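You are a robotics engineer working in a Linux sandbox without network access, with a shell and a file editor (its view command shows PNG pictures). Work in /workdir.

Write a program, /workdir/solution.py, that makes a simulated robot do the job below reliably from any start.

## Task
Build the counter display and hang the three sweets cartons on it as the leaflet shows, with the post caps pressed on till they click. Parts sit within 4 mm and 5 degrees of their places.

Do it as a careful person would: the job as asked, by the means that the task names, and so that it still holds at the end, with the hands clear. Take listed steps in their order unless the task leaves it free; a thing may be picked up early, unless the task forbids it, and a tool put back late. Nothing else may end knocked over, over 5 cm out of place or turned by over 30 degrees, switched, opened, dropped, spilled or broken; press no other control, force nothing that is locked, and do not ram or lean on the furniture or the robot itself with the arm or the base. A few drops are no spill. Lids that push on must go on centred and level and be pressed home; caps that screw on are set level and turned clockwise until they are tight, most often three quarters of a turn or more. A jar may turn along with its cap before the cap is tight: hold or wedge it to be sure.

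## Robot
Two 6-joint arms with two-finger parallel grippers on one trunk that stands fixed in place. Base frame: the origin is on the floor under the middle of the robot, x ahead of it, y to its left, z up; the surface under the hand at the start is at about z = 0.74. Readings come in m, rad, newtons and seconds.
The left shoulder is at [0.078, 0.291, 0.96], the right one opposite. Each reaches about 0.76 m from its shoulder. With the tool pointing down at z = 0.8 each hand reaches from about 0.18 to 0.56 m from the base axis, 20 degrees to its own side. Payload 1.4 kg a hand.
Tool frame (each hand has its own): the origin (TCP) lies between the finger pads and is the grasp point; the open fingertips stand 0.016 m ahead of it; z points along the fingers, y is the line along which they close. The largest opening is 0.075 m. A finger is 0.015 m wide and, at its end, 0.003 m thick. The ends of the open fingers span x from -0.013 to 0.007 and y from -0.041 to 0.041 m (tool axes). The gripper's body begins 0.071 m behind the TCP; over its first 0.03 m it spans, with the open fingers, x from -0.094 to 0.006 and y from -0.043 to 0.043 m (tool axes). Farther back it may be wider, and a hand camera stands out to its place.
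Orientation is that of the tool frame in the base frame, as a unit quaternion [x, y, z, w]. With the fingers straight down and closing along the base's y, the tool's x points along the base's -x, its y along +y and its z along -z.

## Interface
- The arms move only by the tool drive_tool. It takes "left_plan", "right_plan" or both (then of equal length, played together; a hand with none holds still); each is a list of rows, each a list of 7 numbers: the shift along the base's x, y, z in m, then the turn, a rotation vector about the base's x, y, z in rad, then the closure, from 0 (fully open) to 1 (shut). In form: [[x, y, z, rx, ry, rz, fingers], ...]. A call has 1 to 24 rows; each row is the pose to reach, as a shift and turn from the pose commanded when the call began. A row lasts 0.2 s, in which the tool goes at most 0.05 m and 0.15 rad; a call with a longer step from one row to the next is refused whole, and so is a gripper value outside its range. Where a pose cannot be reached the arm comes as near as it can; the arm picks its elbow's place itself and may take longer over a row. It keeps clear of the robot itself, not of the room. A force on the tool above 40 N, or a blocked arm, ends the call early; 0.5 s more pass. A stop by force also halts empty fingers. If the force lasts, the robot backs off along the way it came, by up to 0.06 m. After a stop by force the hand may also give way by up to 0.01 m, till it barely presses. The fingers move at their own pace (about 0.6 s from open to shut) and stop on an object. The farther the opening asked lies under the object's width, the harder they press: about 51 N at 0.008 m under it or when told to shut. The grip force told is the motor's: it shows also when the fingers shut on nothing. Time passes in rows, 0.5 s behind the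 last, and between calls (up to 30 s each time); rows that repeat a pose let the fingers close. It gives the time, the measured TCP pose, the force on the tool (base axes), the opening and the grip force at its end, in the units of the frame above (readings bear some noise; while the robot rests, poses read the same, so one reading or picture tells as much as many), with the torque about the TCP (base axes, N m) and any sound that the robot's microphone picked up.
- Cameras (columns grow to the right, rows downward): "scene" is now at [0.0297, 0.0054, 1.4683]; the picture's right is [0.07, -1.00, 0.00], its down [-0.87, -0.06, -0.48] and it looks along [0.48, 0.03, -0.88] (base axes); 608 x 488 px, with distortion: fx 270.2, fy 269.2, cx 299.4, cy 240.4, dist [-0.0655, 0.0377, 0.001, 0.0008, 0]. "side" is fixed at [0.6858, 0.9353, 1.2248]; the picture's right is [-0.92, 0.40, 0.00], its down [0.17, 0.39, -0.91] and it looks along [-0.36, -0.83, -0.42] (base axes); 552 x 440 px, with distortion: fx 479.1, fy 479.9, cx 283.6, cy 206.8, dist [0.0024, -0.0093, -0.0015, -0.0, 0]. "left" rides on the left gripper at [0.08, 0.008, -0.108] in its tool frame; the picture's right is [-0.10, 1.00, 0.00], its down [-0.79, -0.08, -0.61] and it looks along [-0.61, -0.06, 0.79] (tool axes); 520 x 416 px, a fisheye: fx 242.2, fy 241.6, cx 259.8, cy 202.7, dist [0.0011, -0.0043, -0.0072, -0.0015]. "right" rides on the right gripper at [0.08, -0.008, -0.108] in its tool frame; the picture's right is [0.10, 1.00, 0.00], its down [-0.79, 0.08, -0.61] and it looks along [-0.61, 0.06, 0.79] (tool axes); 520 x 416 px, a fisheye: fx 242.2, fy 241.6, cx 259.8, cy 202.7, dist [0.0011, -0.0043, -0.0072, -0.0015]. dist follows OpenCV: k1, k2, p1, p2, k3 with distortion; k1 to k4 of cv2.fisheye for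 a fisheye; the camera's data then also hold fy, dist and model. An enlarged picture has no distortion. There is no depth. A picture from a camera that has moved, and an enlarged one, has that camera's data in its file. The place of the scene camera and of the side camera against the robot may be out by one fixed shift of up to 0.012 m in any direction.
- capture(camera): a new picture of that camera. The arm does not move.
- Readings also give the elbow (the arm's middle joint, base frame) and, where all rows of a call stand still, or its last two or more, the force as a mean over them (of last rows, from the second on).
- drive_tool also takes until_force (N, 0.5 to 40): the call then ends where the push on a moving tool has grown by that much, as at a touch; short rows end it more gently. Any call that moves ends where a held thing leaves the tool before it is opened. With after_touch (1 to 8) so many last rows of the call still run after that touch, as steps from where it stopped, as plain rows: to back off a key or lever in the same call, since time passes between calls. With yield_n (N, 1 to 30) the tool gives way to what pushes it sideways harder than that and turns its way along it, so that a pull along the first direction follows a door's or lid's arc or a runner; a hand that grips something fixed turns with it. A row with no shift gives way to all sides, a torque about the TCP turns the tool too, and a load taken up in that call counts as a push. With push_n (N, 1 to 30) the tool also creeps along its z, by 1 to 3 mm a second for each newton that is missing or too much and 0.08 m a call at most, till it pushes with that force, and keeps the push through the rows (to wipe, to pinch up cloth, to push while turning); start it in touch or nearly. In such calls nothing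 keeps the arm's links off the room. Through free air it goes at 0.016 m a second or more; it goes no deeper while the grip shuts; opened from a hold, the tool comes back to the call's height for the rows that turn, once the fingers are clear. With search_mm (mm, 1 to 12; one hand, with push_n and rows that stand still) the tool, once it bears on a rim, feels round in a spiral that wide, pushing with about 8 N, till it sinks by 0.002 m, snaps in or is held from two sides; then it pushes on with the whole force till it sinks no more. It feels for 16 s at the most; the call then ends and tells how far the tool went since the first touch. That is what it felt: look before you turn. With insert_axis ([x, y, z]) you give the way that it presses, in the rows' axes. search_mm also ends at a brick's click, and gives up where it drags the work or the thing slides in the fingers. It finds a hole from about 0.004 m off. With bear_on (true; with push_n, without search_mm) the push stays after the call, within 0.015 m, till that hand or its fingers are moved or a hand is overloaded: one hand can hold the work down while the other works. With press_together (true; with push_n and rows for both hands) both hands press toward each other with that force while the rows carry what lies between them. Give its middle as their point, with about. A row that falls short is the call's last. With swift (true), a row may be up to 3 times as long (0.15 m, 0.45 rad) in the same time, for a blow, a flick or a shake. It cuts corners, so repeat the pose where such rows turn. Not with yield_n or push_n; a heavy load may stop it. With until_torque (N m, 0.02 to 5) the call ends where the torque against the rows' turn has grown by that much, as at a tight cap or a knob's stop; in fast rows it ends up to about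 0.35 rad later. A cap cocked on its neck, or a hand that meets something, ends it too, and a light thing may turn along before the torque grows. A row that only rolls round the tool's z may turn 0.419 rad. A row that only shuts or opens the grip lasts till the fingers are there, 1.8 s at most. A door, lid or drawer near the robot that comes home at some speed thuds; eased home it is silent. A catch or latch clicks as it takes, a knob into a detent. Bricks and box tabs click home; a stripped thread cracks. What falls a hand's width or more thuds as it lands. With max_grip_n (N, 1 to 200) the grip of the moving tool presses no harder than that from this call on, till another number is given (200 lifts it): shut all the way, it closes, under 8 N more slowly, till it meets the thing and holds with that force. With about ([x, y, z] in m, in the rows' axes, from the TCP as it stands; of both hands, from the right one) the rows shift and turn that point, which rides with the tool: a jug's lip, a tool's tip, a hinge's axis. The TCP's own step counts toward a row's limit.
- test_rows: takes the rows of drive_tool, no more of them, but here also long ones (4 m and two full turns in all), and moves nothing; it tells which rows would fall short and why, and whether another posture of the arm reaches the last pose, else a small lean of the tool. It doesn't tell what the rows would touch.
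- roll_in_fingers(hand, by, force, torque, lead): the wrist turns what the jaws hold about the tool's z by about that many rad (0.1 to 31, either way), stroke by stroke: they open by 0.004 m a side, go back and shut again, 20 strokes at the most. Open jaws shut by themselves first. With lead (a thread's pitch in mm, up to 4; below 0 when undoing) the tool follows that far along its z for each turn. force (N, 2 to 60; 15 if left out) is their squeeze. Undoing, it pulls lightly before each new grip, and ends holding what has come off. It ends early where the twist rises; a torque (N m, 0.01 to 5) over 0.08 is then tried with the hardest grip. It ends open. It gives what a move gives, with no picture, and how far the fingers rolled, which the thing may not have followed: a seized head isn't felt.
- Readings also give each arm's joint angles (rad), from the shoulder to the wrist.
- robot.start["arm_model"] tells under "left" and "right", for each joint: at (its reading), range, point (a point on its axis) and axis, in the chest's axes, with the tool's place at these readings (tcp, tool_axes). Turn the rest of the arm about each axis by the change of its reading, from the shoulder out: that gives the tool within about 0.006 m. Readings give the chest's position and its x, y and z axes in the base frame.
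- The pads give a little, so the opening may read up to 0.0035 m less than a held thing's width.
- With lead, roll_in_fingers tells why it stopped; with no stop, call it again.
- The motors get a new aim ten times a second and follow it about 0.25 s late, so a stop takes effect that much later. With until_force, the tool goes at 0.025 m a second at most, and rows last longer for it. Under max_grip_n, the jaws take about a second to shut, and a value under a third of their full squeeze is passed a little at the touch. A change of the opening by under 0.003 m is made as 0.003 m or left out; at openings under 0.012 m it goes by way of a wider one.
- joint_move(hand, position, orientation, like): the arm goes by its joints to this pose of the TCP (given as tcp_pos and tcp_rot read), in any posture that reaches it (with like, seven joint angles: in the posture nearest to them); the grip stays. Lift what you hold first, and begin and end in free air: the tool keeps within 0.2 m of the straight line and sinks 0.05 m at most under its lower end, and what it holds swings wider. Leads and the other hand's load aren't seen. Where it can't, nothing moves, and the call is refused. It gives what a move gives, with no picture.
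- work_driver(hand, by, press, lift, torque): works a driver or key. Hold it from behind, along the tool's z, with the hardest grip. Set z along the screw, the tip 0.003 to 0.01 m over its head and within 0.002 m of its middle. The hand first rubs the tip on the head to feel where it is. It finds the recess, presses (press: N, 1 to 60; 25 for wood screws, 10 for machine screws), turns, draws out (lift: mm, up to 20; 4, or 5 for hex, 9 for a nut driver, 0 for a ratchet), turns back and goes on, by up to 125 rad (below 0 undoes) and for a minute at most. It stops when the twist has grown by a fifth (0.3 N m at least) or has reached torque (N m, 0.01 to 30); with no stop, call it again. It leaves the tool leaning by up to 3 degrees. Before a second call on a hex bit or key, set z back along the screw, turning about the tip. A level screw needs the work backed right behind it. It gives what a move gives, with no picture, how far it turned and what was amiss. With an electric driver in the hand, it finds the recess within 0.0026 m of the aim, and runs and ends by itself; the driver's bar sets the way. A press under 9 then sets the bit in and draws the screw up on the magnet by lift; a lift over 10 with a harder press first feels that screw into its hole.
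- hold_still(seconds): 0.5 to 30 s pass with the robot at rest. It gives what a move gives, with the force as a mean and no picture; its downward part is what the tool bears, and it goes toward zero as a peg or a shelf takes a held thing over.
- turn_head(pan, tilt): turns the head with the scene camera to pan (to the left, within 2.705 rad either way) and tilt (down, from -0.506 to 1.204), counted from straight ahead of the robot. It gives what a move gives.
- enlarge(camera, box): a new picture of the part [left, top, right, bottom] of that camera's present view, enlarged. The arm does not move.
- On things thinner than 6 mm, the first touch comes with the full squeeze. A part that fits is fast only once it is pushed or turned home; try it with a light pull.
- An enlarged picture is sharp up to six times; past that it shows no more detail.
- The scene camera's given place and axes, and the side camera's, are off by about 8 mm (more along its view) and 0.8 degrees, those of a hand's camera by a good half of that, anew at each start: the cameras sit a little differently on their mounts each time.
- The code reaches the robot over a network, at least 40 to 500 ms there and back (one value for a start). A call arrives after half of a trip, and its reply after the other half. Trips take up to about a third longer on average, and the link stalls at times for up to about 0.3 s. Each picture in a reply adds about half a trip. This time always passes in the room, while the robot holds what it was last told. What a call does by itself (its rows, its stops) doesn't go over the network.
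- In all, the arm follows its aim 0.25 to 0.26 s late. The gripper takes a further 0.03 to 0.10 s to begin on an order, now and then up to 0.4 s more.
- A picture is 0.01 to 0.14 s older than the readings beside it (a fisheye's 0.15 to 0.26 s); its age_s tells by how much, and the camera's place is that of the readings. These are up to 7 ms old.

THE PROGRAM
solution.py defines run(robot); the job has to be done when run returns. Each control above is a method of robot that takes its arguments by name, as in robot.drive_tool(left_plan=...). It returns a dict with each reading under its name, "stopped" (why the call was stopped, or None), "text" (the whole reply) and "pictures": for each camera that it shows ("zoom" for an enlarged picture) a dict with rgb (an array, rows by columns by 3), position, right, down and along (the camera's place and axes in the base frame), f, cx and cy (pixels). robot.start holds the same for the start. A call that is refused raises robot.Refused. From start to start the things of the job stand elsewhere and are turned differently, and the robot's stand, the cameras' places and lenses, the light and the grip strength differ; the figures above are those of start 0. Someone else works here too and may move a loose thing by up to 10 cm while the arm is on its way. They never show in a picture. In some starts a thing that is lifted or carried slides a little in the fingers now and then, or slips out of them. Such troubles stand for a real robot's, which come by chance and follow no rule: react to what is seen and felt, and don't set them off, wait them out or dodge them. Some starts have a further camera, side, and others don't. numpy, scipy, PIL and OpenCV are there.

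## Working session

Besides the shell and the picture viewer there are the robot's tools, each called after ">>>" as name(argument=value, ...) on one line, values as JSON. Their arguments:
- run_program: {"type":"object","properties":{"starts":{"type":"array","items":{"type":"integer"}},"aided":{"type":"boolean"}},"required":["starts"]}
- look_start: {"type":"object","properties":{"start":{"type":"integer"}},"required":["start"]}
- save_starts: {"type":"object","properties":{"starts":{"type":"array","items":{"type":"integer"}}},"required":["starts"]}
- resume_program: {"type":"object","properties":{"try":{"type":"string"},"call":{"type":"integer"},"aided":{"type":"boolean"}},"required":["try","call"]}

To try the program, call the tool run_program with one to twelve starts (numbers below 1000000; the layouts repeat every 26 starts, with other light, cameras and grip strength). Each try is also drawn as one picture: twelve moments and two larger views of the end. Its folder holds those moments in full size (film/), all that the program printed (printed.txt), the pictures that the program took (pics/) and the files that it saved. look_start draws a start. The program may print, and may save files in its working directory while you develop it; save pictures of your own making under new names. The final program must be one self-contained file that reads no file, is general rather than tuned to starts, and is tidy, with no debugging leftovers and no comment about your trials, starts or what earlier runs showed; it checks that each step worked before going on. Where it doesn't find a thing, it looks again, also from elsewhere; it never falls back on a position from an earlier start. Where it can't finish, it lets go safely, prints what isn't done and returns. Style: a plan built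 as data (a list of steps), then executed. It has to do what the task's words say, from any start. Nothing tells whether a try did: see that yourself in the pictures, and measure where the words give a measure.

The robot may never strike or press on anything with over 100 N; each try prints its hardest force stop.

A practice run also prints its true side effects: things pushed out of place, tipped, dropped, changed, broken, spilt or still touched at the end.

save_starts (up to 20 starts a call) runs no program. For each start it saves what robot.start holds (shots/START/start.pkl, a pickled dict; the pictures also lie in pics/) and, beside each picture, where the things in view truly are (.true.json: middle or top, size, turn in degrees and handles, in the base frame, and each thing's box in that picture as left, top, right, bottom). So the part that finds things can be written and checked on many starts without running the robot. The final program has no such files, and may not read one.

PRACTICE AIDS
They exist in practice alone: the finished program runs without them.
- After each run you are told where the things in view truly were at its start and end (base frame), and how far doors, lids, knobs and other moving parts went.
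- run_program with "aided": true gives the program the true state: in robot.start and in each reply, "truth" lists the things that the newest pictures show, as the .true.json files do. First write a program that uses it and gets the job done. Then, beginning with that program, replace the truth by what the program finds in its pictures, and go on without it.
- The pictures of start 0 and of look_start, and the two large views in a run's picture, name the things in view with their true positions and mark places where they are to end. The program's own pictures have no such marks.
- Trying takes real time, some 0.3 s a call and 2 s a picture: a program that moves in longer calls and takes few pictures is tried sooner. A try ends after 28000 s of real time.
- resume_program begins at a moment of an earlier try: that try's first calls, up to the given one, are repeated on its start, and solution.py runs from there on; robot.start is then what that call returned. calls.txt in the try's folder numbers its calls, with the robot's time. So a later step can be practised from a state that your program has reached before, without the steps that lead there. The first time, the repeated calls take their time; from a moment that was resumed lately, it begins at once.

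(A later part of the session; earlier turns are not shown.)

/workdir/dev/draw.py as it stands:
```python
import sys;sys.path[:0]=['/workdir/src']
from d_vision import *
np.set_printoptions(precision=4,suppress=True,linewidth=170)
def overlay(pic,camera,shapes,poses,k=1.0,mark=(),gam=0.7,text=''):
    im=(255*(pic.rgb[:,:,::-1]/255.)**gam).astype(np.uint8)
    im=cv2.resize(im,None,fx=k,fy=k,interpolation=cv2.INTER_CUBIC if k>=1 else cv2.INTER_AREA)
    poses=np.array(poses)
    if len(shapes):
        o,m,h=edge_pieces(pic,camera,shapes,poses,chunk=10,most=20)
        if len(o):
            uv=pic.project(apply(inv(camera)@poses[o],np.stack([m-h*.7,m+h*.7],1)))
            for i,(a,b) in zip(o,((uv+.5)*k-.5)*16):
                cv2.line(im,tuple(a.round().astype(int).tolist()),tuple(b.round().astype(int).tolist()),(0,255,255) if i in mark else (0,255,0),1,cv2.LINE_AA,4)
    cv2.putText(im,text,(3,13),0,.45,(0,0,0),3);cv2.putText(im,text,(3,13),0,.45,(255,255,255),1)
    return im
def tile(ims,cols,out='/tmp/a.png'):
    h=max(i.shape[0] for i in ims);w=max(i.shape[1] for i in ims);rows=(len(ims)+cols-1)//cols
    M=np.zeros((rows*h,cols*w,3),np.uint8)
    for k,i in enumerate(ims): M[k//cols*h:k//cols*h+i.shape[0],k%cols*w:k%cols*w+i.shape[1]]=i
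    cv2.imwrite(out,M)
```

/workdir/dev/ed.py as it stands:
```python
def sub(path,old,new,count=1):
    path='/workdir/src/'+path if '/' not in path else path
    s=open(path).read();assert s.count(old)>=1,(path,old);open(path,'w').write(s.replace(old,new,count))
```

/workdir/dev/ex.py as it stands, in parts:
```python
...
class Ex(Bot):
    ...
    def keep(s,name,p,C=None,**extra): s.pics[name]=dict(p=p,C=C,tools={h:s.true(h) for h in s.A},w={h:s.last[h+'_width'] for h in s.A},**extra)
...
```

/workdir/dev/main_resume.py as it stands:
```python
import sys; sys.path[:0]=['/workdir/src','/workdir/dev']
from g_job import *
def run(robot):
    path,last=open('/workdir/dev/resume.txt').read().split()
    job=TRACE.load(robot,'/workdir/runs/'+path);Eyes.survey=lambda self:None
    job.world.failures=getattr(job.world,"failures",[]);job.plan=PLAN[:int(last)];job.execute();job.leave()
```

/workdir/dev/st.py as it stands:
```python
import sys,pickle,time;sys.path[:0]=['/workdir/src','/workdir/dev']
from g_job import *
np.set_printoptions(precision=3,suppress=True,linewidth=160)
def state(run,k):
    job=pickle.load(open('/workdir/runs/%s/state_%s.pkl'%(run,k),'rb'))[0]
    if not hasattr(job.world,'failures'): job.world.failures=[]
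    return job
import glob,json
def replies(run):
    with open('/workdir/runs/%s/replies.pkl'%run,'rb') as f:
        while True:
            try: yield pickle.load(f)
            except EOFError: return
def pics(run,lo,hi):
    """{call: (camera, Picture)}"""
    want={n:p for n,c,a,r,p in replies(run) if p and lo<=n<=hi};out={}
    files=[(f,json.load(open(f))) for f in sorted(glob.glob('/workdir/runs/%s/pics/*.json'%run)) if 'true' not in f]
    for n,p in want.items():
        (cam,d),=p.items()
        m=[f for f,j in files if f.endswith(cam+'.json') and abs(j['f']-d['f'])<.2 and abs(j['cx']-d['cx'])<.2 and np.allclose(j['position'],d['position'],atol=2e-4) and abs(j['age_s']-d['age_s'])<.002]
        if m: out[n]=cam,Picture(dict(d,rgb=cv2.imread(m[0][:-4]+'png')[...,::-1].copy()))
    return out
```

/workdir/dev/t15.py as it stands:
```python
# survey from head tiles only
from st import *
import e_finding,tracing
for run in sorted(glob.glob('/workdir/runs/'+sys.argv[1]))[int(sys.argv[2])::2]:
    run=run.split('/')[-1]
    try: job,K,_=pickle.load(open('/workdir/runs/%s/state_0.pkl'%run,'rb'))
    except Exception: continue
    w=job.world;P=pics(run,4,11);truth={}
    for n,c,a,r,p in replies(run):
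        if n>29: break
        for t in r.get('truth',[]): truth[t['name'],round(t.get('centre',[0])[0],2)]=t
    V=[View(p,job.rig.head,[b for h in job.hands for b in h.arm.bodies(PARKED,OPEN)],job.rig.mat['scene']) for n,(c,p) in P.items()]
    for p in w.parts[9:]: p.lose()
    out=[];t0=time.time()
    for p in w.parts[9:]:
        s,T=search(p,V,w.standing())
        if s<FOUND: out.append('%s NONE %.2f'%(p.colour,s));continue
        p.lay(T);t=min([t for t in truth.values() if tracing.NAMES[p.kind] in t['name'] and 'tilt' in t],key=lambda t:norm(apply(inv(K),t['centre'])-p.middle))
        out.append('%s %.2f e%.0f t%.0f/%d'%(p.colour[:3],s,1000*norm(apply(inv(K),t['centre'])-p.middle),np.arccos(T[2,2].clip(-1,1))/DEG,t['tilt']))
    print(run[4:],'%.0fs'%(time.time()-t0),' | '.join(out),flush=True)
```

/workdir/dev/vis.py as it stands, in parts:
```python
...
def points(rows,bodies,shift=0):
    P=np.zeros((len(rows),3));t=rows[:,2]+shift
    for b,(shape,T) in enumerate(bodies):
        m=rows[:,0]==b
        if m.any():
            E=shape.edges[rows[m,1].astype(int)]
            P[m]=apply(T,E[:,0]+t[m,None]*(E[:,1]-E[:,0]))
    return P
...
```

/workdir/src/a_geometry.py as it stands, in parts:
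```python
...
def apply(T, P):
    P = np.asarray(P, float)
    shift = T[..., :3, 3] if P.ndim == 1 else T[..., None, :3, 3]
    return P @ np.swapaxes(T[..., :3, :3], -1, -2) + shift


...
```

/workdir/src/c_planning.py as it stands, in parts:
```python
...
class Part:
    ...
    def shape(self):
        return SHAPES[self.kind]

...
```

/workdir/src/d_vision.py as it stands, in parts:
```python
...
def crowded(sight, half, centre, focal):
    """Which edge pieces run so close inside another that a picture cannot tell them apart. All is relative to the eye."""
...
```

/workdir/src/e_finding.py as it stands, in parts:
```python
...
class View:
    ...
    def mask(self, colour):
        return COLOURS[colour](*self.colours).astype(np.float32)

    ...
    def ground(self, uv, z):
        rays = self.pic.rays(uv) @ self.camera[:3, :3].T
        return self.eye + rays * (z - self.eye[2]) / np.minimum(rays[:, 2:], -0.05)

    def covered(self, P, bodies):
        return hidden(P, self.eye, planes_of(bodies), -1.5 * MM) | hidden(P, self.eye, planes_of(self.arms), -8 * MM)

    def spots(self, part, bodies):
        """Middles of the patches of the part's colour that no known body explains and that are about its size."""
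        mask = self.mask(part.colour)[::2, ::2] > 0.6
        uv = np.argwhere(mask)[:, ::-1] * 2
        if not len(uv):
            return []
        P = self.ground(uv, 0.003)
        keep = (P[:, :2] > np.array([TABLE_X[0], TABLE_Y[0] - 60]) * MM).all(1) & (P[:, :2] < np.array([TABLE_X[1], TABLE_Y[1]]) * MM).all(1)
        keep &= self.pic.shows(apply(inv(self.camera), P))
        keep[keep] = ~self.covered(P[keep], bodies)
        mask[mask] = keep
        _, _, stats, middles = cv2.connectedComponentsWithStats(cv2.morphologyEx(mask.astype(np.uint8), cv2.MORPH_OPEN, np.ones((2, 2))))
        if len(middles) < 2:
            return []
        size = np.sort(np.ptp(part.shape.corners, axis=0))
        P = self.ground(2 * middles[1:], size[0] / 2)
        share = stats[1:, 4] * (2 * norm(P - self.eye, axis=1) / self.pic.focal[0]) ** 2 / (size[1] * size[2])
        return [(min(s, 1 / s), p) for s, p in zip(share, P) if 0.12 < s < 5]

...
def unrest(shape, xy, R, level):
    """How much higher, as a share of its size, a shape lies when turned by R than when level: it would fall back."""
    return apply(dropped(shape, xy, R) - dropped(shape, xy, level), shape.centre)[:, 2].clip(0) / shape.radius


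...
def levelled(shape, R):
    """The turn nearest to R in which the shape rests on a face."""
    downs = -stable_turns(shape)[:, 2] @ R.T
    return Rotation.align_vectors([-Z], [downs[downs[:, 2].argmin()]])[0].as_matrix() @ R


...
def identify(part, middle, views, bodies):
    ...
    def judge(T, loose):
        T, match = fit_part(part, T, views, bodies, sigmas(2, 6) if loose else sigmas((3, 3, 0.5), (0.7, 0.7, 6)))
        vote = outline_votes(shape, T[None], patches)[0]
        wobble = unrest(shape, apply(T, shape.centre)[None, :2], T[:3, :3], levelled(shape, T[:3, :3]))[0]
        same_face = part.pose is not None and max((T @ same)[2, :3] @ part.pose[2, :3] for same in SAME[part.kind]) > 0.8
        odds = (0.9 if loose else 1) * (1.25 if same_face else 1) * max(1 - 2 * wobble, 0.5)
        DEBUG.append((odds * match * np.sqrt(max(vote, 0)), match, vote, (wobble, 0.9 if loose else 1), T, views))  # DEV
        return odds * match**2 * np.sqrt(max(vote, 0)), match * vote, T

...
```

View /tmp/a.png

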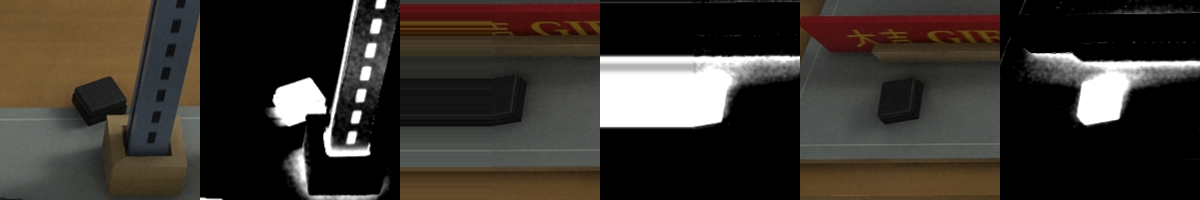

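```bash
cd /workdir; cat > /tmp/e11.py <<'EOF'
from ed import sub
E='src/e_finding.py'
sub(E,'''        keep[keep] = ~self.covered(P[keep], bodies)
        mask[mask] = keep
        _, _, stats, middles = cv2.connectedComponentsWithStats(cv2.morphologyEx(mask.astype(np.uint8), cv2.MORPH_OPEN, np.ones((2, 2))))
        if len(middles) < 2:
            return []
        size = np.sort(np.ptp(part.shape.corners, axis=0))
        P = self.ground(2 * middles[1:], size[0] / 2)
        share = stats[1:, 4] * (2 * norm(P - self.eye, axis=1) / self.pic.focal[0]) ** 2 / (size[1] * size[2])
''','''        rim = 5 * MM if part.colour == "black" else 0       # leaves out the strips of shadow
        keep &= cv2.distanceTransform(mask.astype(np.uint8), cv2.DIST_L2, 3)[mask] * self.grain(P) > rim
        keep[keep] = ~self.covered(P[keep], bodies)
        mask[mask] = keep
        _, _, stats, middles = cv2.connectedComponentsWithStats(cv2.morphologyEx(mask.astype(np.uint8), cv2.MORPH_OPEN, np.ones((2, 2))))
        if len(middles) < 2:
            return []
        size = np.sort(np.ptp(part.shape.corners, axis=0))
        P = self.ground(2 * middles[1:], size[0] / 2)
        share = stats[1:, 4] * self.grain(P) ** 2 / np.prod(size[1:] - 1.5 * rim)
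''')
sub(E,'''    def spots(self''','''    def grain(self, P):
        """The width of two pixels at these points."""
        return 2 * norm(P - self.eye, axis=1) / self.pic.focal[0]

    def spots(self''')
sub(E,'''        wobble = unrest(shape, apply(T, shape.centre)[None, :2], T[:3, :3], levelled(shape, T[:3, :3]))[0]
''','''        level = levelled(shape, T[:3, :3])
        wobble = unrest(shape, apply(T, shape.centre)[None, :2], T[:3, :3], level)[0]
        tilted = norm(level[2] - T[2, :3]) * shape.radius > 2.5 * MM
''')
sub(E,"odds = (0.9 if loose else 1) * (1.25","odds = ((0.9 if tilted else 0.75) if loose else 1) * (1.25")
EOF
PYTHONPATH=dev python3 /tmp/e11.py; cd dev; (OMP_NUM_THREADS=1 python3 t15.py '01[57]*' 0 & OMP_NUM_THREADS=1 python3 t15.py '01[57]*' 1; wait) | cut -d'|' -f1,4-
```

```text
start47 4s red 0.45 e0 t0/0 | bla 0.56 e1 t0/0 | bla 0.52 e3 t8/24
start39 4s red 0.43 e0 t0/0 | bla 0.60 e1 t0/0 | bla 0.51 e1 t0/0
start66 5s red 0.50 e0 t0/0 | bla 0.49 e1 t23/23 | bla 0.58 e0 t0/0
start54 6s red 0.50 e0 t0/0 | bla 0.56 e0 t0/0 | bla 0.51 e0 t0/0
start106 4s red 0.44 e0 t0/0 | bla 0.59 e1 t0/0 | bla 0.60 e1 t0/0
start107 6s red 0.45 e0 t0/0 | bla 0.33 e2 t0/0 | bla 0.35 e1 t0/0
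start118 5s red 0.52 e0 t0/0 | bla 0.56 e3 t23/23 | bla 0.57 e1 t0/0
start121 10s red 0.56 e0 t0/0 | bla 0.54 e0 t0/0 | bla 0.46 e1 t20/26
start123 8s red 0.53 e0 t90/90 | bla 0.50 e1 t0/0 | black NONE 0.08
start125 4s red 0.38 e0 t0/0 | bla 0.54 e1 t0/0 | bla 0.37 e3 t8/24
```

```bash
cd /workdir
cp dev/main_resume.py solution.py; echo "017_start106/state_8.pkl 15" > dev/resume.txt; cat dev/main_dev.py; ls runs/017_start106 | head -20; grep STATE runs/017_start106/trace.txt | tail -2
```

```text
import sys; sys.path[:0]=['/workdir/src','/workdir/dev']
from g_job import *
calls.txt
film
film.png
looks
pics
printed.txt
replies.pkl
solution.py
state_0.pkl
state_1.pkl
state_2.pkl
state_3.pkl
state_4.pkl
state_5.pkl
state_6.pkl
state_7.pkl
state_8.pkl
state_9.pkl
trace.txt
[538 817/1198] STATE 8 call 538
[568 858/1252] STATE 9 call 568
```

>>> resume_program(try="017_start106", call=538, aided=true)

```text
start 106: the program ran to its end; ended at 1012 s after 124 calls; force stops 0; side effects: stand cap1 is still touched; picture: runs/018_start106/film.png
truly, at the start (base frame, m): grooved post middle [0.61, -0.15, 0.874], turned -90.0 degrees; grooved post middle [0.61, -0.24, 0.874], turned -90.0 degrees; plain pegboard middle [0.485, 0.395, 0.784], turned -90.0 degrees; notched pegboard middle [0.575, 0.395, 0.791], turned -90.0 degrees; header sign middle [0.395, 0.395, 0.774], turned -90.0 degrees; display hook middle [0.488, -0.14, 0.781], turned -90.0 degrees; red sweets carton middle [0.41, 0.144, 0.797], turned -95.0 degrees; display hook middle [0.488, -0.21, 0.781], turned -90.0 degrees; yellow sweets carton middle [0.741, -0.229, 0.757], turned 74.0 degrees; display hook middle [0.488, -0.28, 0.781], turned -90.0 degrees; pink sweets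 carton middle [0.357, -0.115, 0.797], turned -62.0 degrees; post cap middle [0.407, -0.018, 0.757], turned -99.0 degrees; post cap middle [0.366, -0.178, 0.757], turned -135.0 degrees; stand board middle [0.485, 0.08, 0.769], turned -90.0 degrees; stand foot middle [0.515, 0.08, 0.771], turned -90.0 degrees
truly, at the end (base frame, m): grooved post middle [0.54, 0.2, 0.884], turned -90.0 degrees; grooved post middle [0.541, -0.04, 0.884], turned -90.0 degrees; plain pegboard middle [0.54, 0.08, 0.829], turned -90.0 degrees; notched pegboard middle [0.54, 0.08, 0.906], turned -90.0 degrees; header sign middle [0.54, 0.08, 0.974], turned 90.0 degrees; display hook middle [0.512, 0.15, 0.922], turned -90.0 degrees; red sweets carton middle [0.41, 0.144, 0.797], turned -95.0 degrees; display hook middle [0.513, 0.081, 0.922], turned -90.0 degrees; yellow sweets carton middle [0.741, -0.229, 0.757], turned 74.0 degrees; display hook middle [0.513, 0.011, 0.922], turned -90.0 degrees; pink sweets carton middle [0.371, -0.108, 0.797], turned -159.0 degrees; post cap middle [0.54, 0.2, 1.009], turned -89.0 degrees; post cap middle [0.288, -0.086, 1.004], turned -119.0 degrees; stand board middle [0.485, 0.08, 0.769], turned -90.0 degrees; stand foot middle [0.515, 0.08, 0.771], turned -90.0 degrees
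Setback: no way to bring the cap there.
```

```bash
cd /workdir; cat runs/018_start106/printed.txt; grep -v "miss\|look" runs/018_start106/trace.txt | cut -c1-170 | head -70
```

```text
Setback: no way to bring the cap there.
[538 0/1000] STATE 8 call 538
[539 0/1002] leg cap 2.2 left at [-6.0, 0.0, 19.0] z [0.64, 0.0, -0.77] w29 -> top 0 [25.0, 120.0, 252.0]
[544 831/1015] found cap [-108.0, -98.0, 8.0] ERR[0.4, 0.1, -0.1] yaw-0 tilt 0/0 v0.93 m0.67(t0) v0.93 m0.67(t0) v0.93 m0.67(t1)
[545 835/1017]    drive left 7 {'until_force': 12} F [-1.6, -0.3, -0.2] w 0.0421 0.1 
[547 838/1019]    drive left 1 {'max_grip_n': 30.0} F [-1.0, 0.8, 1.5] w 0.0278 25.4 
[550 839/1022] leg cap 2.2 left at [-6.0, 0.0, 19.0] z [0.64, 0.0, -0.77] w29 -> top 0 [25.0, 120.0, 252.0]
[558 849/1035] probe 6.2
[559 850/1037]    drive left 2 {'until_force': 10} F [-0.7, -0.3, -0.1] w 0.0278 26.0 
[559 850/1037] entered 2.2
[564 853/1042] sits cap [-0.2 -0.2  1.4  0.1 -0.1  0.7]
[564 853/1042] STATE 9 call 564
[564 853/1042] press left [ 0.34 -0.   -0.94] [-0. -1. -0.] 0.76
[574 866/1055] cap 7 [-0.7  0.6 -1.5  3.   6.6 -3.2] [-0.7, 1.5, 7.1]
[575 867/1057] cap 13 [-2.2  1.3 -3.4  3.8 15.4 -1.3] [-1.4, 0.2, 13.3]
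[576 868/1058]    drive left 3 {} F [-0.1, -0.1, 14.6] w 0.0 0.0  heard: snap
[576 868/1058] cap 17 [-3.7  0.9 -4.9 10.1 26.6 -2.6] [-0.1, -0.1, 14.6]
[581 871/1065] STATE 10 call 581
[582 871/1068] blocker pink carton
[582 871/1071] leg pink carton 5.6 right at [0.0, -1.0, 42.0] z [0.0, -0.0, -1.0] w34 -> table [-166.0, -205.0, 0.0]
[587 885/1084] found pink carton [-158.0, -195.0, 48.0] ERR[0.1, 0.0, 0.2] yaw-0 tilt 0/0 v0.84 m0.55(t0) v0.84 m0.55(t0) v0.84 m0.55(t0)
[588 891/1087]    drive right 7 {'until_force': 12} F [0.0, -1.2, 0.2] w 0.0474 0.0 
[591 895/1090]    drive right 1 {'max_grip_n': 12.0} F [-0.2, 0.3, 0.4] w 0.0334 13.8 
[595 896/1093] leg pink carton 5.6 right at [0.0, -1.0, 42.0] z [0.0, -0.0, -1.0] w34 -> table [-166.0, -205.0, 0.0]
[598 904/1101]    drive right 4 {'until_force': 10} F [0.1, 0.1, 2.0] w 0.0334 13.9 
[598 904/1101] entered 0.3
[603 907/1108] found pink carton [-164.0, -205.0, 48.0] ERR[-0.5, -0.0, 0.1] yaw0 tilt 0/0 v0.86 m0.58(t0) v0.86 m0.57(t0) v0.86 m0.58(t0)
[604 907/1111] blocker pink carton
[604 907/1114] leg pink carton 5.4 right at [4.0, 0.0, 43.0] z [-0.5, 0.0, -0.87] w52 -> table [-146.0, -188.0, 0.0]
[607 918/1121] found pink carton [-165.0, -205.0, 48.0] ERR[-0.6, -0.1, 0.3] yaw0 tilt 0/0 v0.83 m0.65(t0) v0.83 m0.65(t0) v0.83 m0.66(t0)
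[608 922/1123]    drive right 7 {'until_force': 12} F [-0.7, 0.2, -0.2] w 0.0653 0.0 
[609 924/1125]    drive right 1 {'max_grip_n': 12.0} F [0.0, -0.3, -0.3] w 0.0511 13.9 
[612 926/1128] leg pink carton 5.4 right at [4.0, 0.0, 43.0] z [-0.5, 0.0, -0.87] w52 -> table [-146.0, -188.0, 0.0]
[616 938/1136]    drive right 4 {'until_force': 10} F [-0.2, -1.1, 0.3] w 0.0511 13.5 
[616 938/1136] entered 0.6
[621 940/1141] found pink carton [-144.0, -188.0, 48.0] ERR[-0.3, 0.2, -0.0] yaw-0 tilt 0/0 v0.89 m0.61(t0) v0.89 m0.61(t0) v0.89 m0.61(t0)
[622 940/1145] leg cap 12.4 right at [0.0, -4.0, 20.0] z [0.0, 0.5, -0.87] w25 -> air [-100.0, 116.0, 188.0]
[626 950/1151] found cap [-149.0, -258.0, 8.0] ERR[-0.1, -0.2, -0.4] yaw-1 tilt 0/0 v0.94 m0.76(t0) v0.94 m0.76(t0) v0.94 m0.76(t0)
[627 955/1153]    drive right 7 {'until_force': 12} F [0.3, 0.6, 1.4] w 0.038 0.1 
[629 957/1154]    drive right 1 {'max_grip_n': 30.0} F [1.1, 1.0, 0.6] w 0.0239 25.7 
[632 959/1159] leg cap 13.4 right at [1.0, -2.0, 20.0] z [0.0, 0.51, -0.86] w25 -> air [-232.0, -160.0, 258.0]
[642 978/1188]    drive left 6 {'until_force': 12} F [-0.7, 1.3, 0.1] w 0.0416 0.0 
[644 981/1191]    drive left 1 {'max_grip_n': 30.0} F [-1.4, 0.2, 0.8] w 0.0283 32.0 
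[650 987/1205] leg cap None
[650 987/1205] TROUBLE no way to bring the cap there
```

```bash
cd /workdir; wc -l src/*.py; ls dev runs
```

```text
   147 src/a_geometry.py
   236 src/b_shapes.py
   655 src/c_planning.py
   224 src/d_vision.py
   244 src/e_finding.py
   300 src/f_robot.py
   583 src/g_job.py
  2389 total
dev:
006_start3.pkl
006_start9.pkl
__pycache__
b10.py
b3.py
b4.py
b5.py
b6.py
b7.py
b8.py
b9.py
bench0.py
bench1.py
bench2.py
cal.py
cams3.pkl
capset.py
draw.py
ed.py
ex.py
f0.py
f1.py
f2.py
f3.py
f4.py
j0.py
j1.py
j2.py
j3.py
j4.py
k0.py
k1.py
k2.py
k3.py
kin.py
m.py
main_dev.py
main_resume.py
mdl.py
p0.py
p1.py
p2.py
p3.py
rb.py
resume.txt
show.py
st.py
sum.sh
t0.py
t1.py
t10.py
t11.py
t12.py
t13.py
t14.py
t15.py
t2.py
t3.py
t4.py
t5.py
t6.py
t7.py
t8.py
t9.py
tr.sh
tracing.py
v0.py
vis.py

runs:
003_start4
004_start4
005_start3
006_start3
006_start9
007_start3
008_start26
008_start27
008_start28
008_start29
008_start30
008_start31
008_start32
008_start33
008_start34
009_start27
010_start27
011_start27
012_start27
013_start27
014_start39
014_start47
015_start39
015_start47
015_start54
015_start66
016_start39
017_start106
017_start107
017_start118
017_start121
017_start123
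017_start125
018_start106
```

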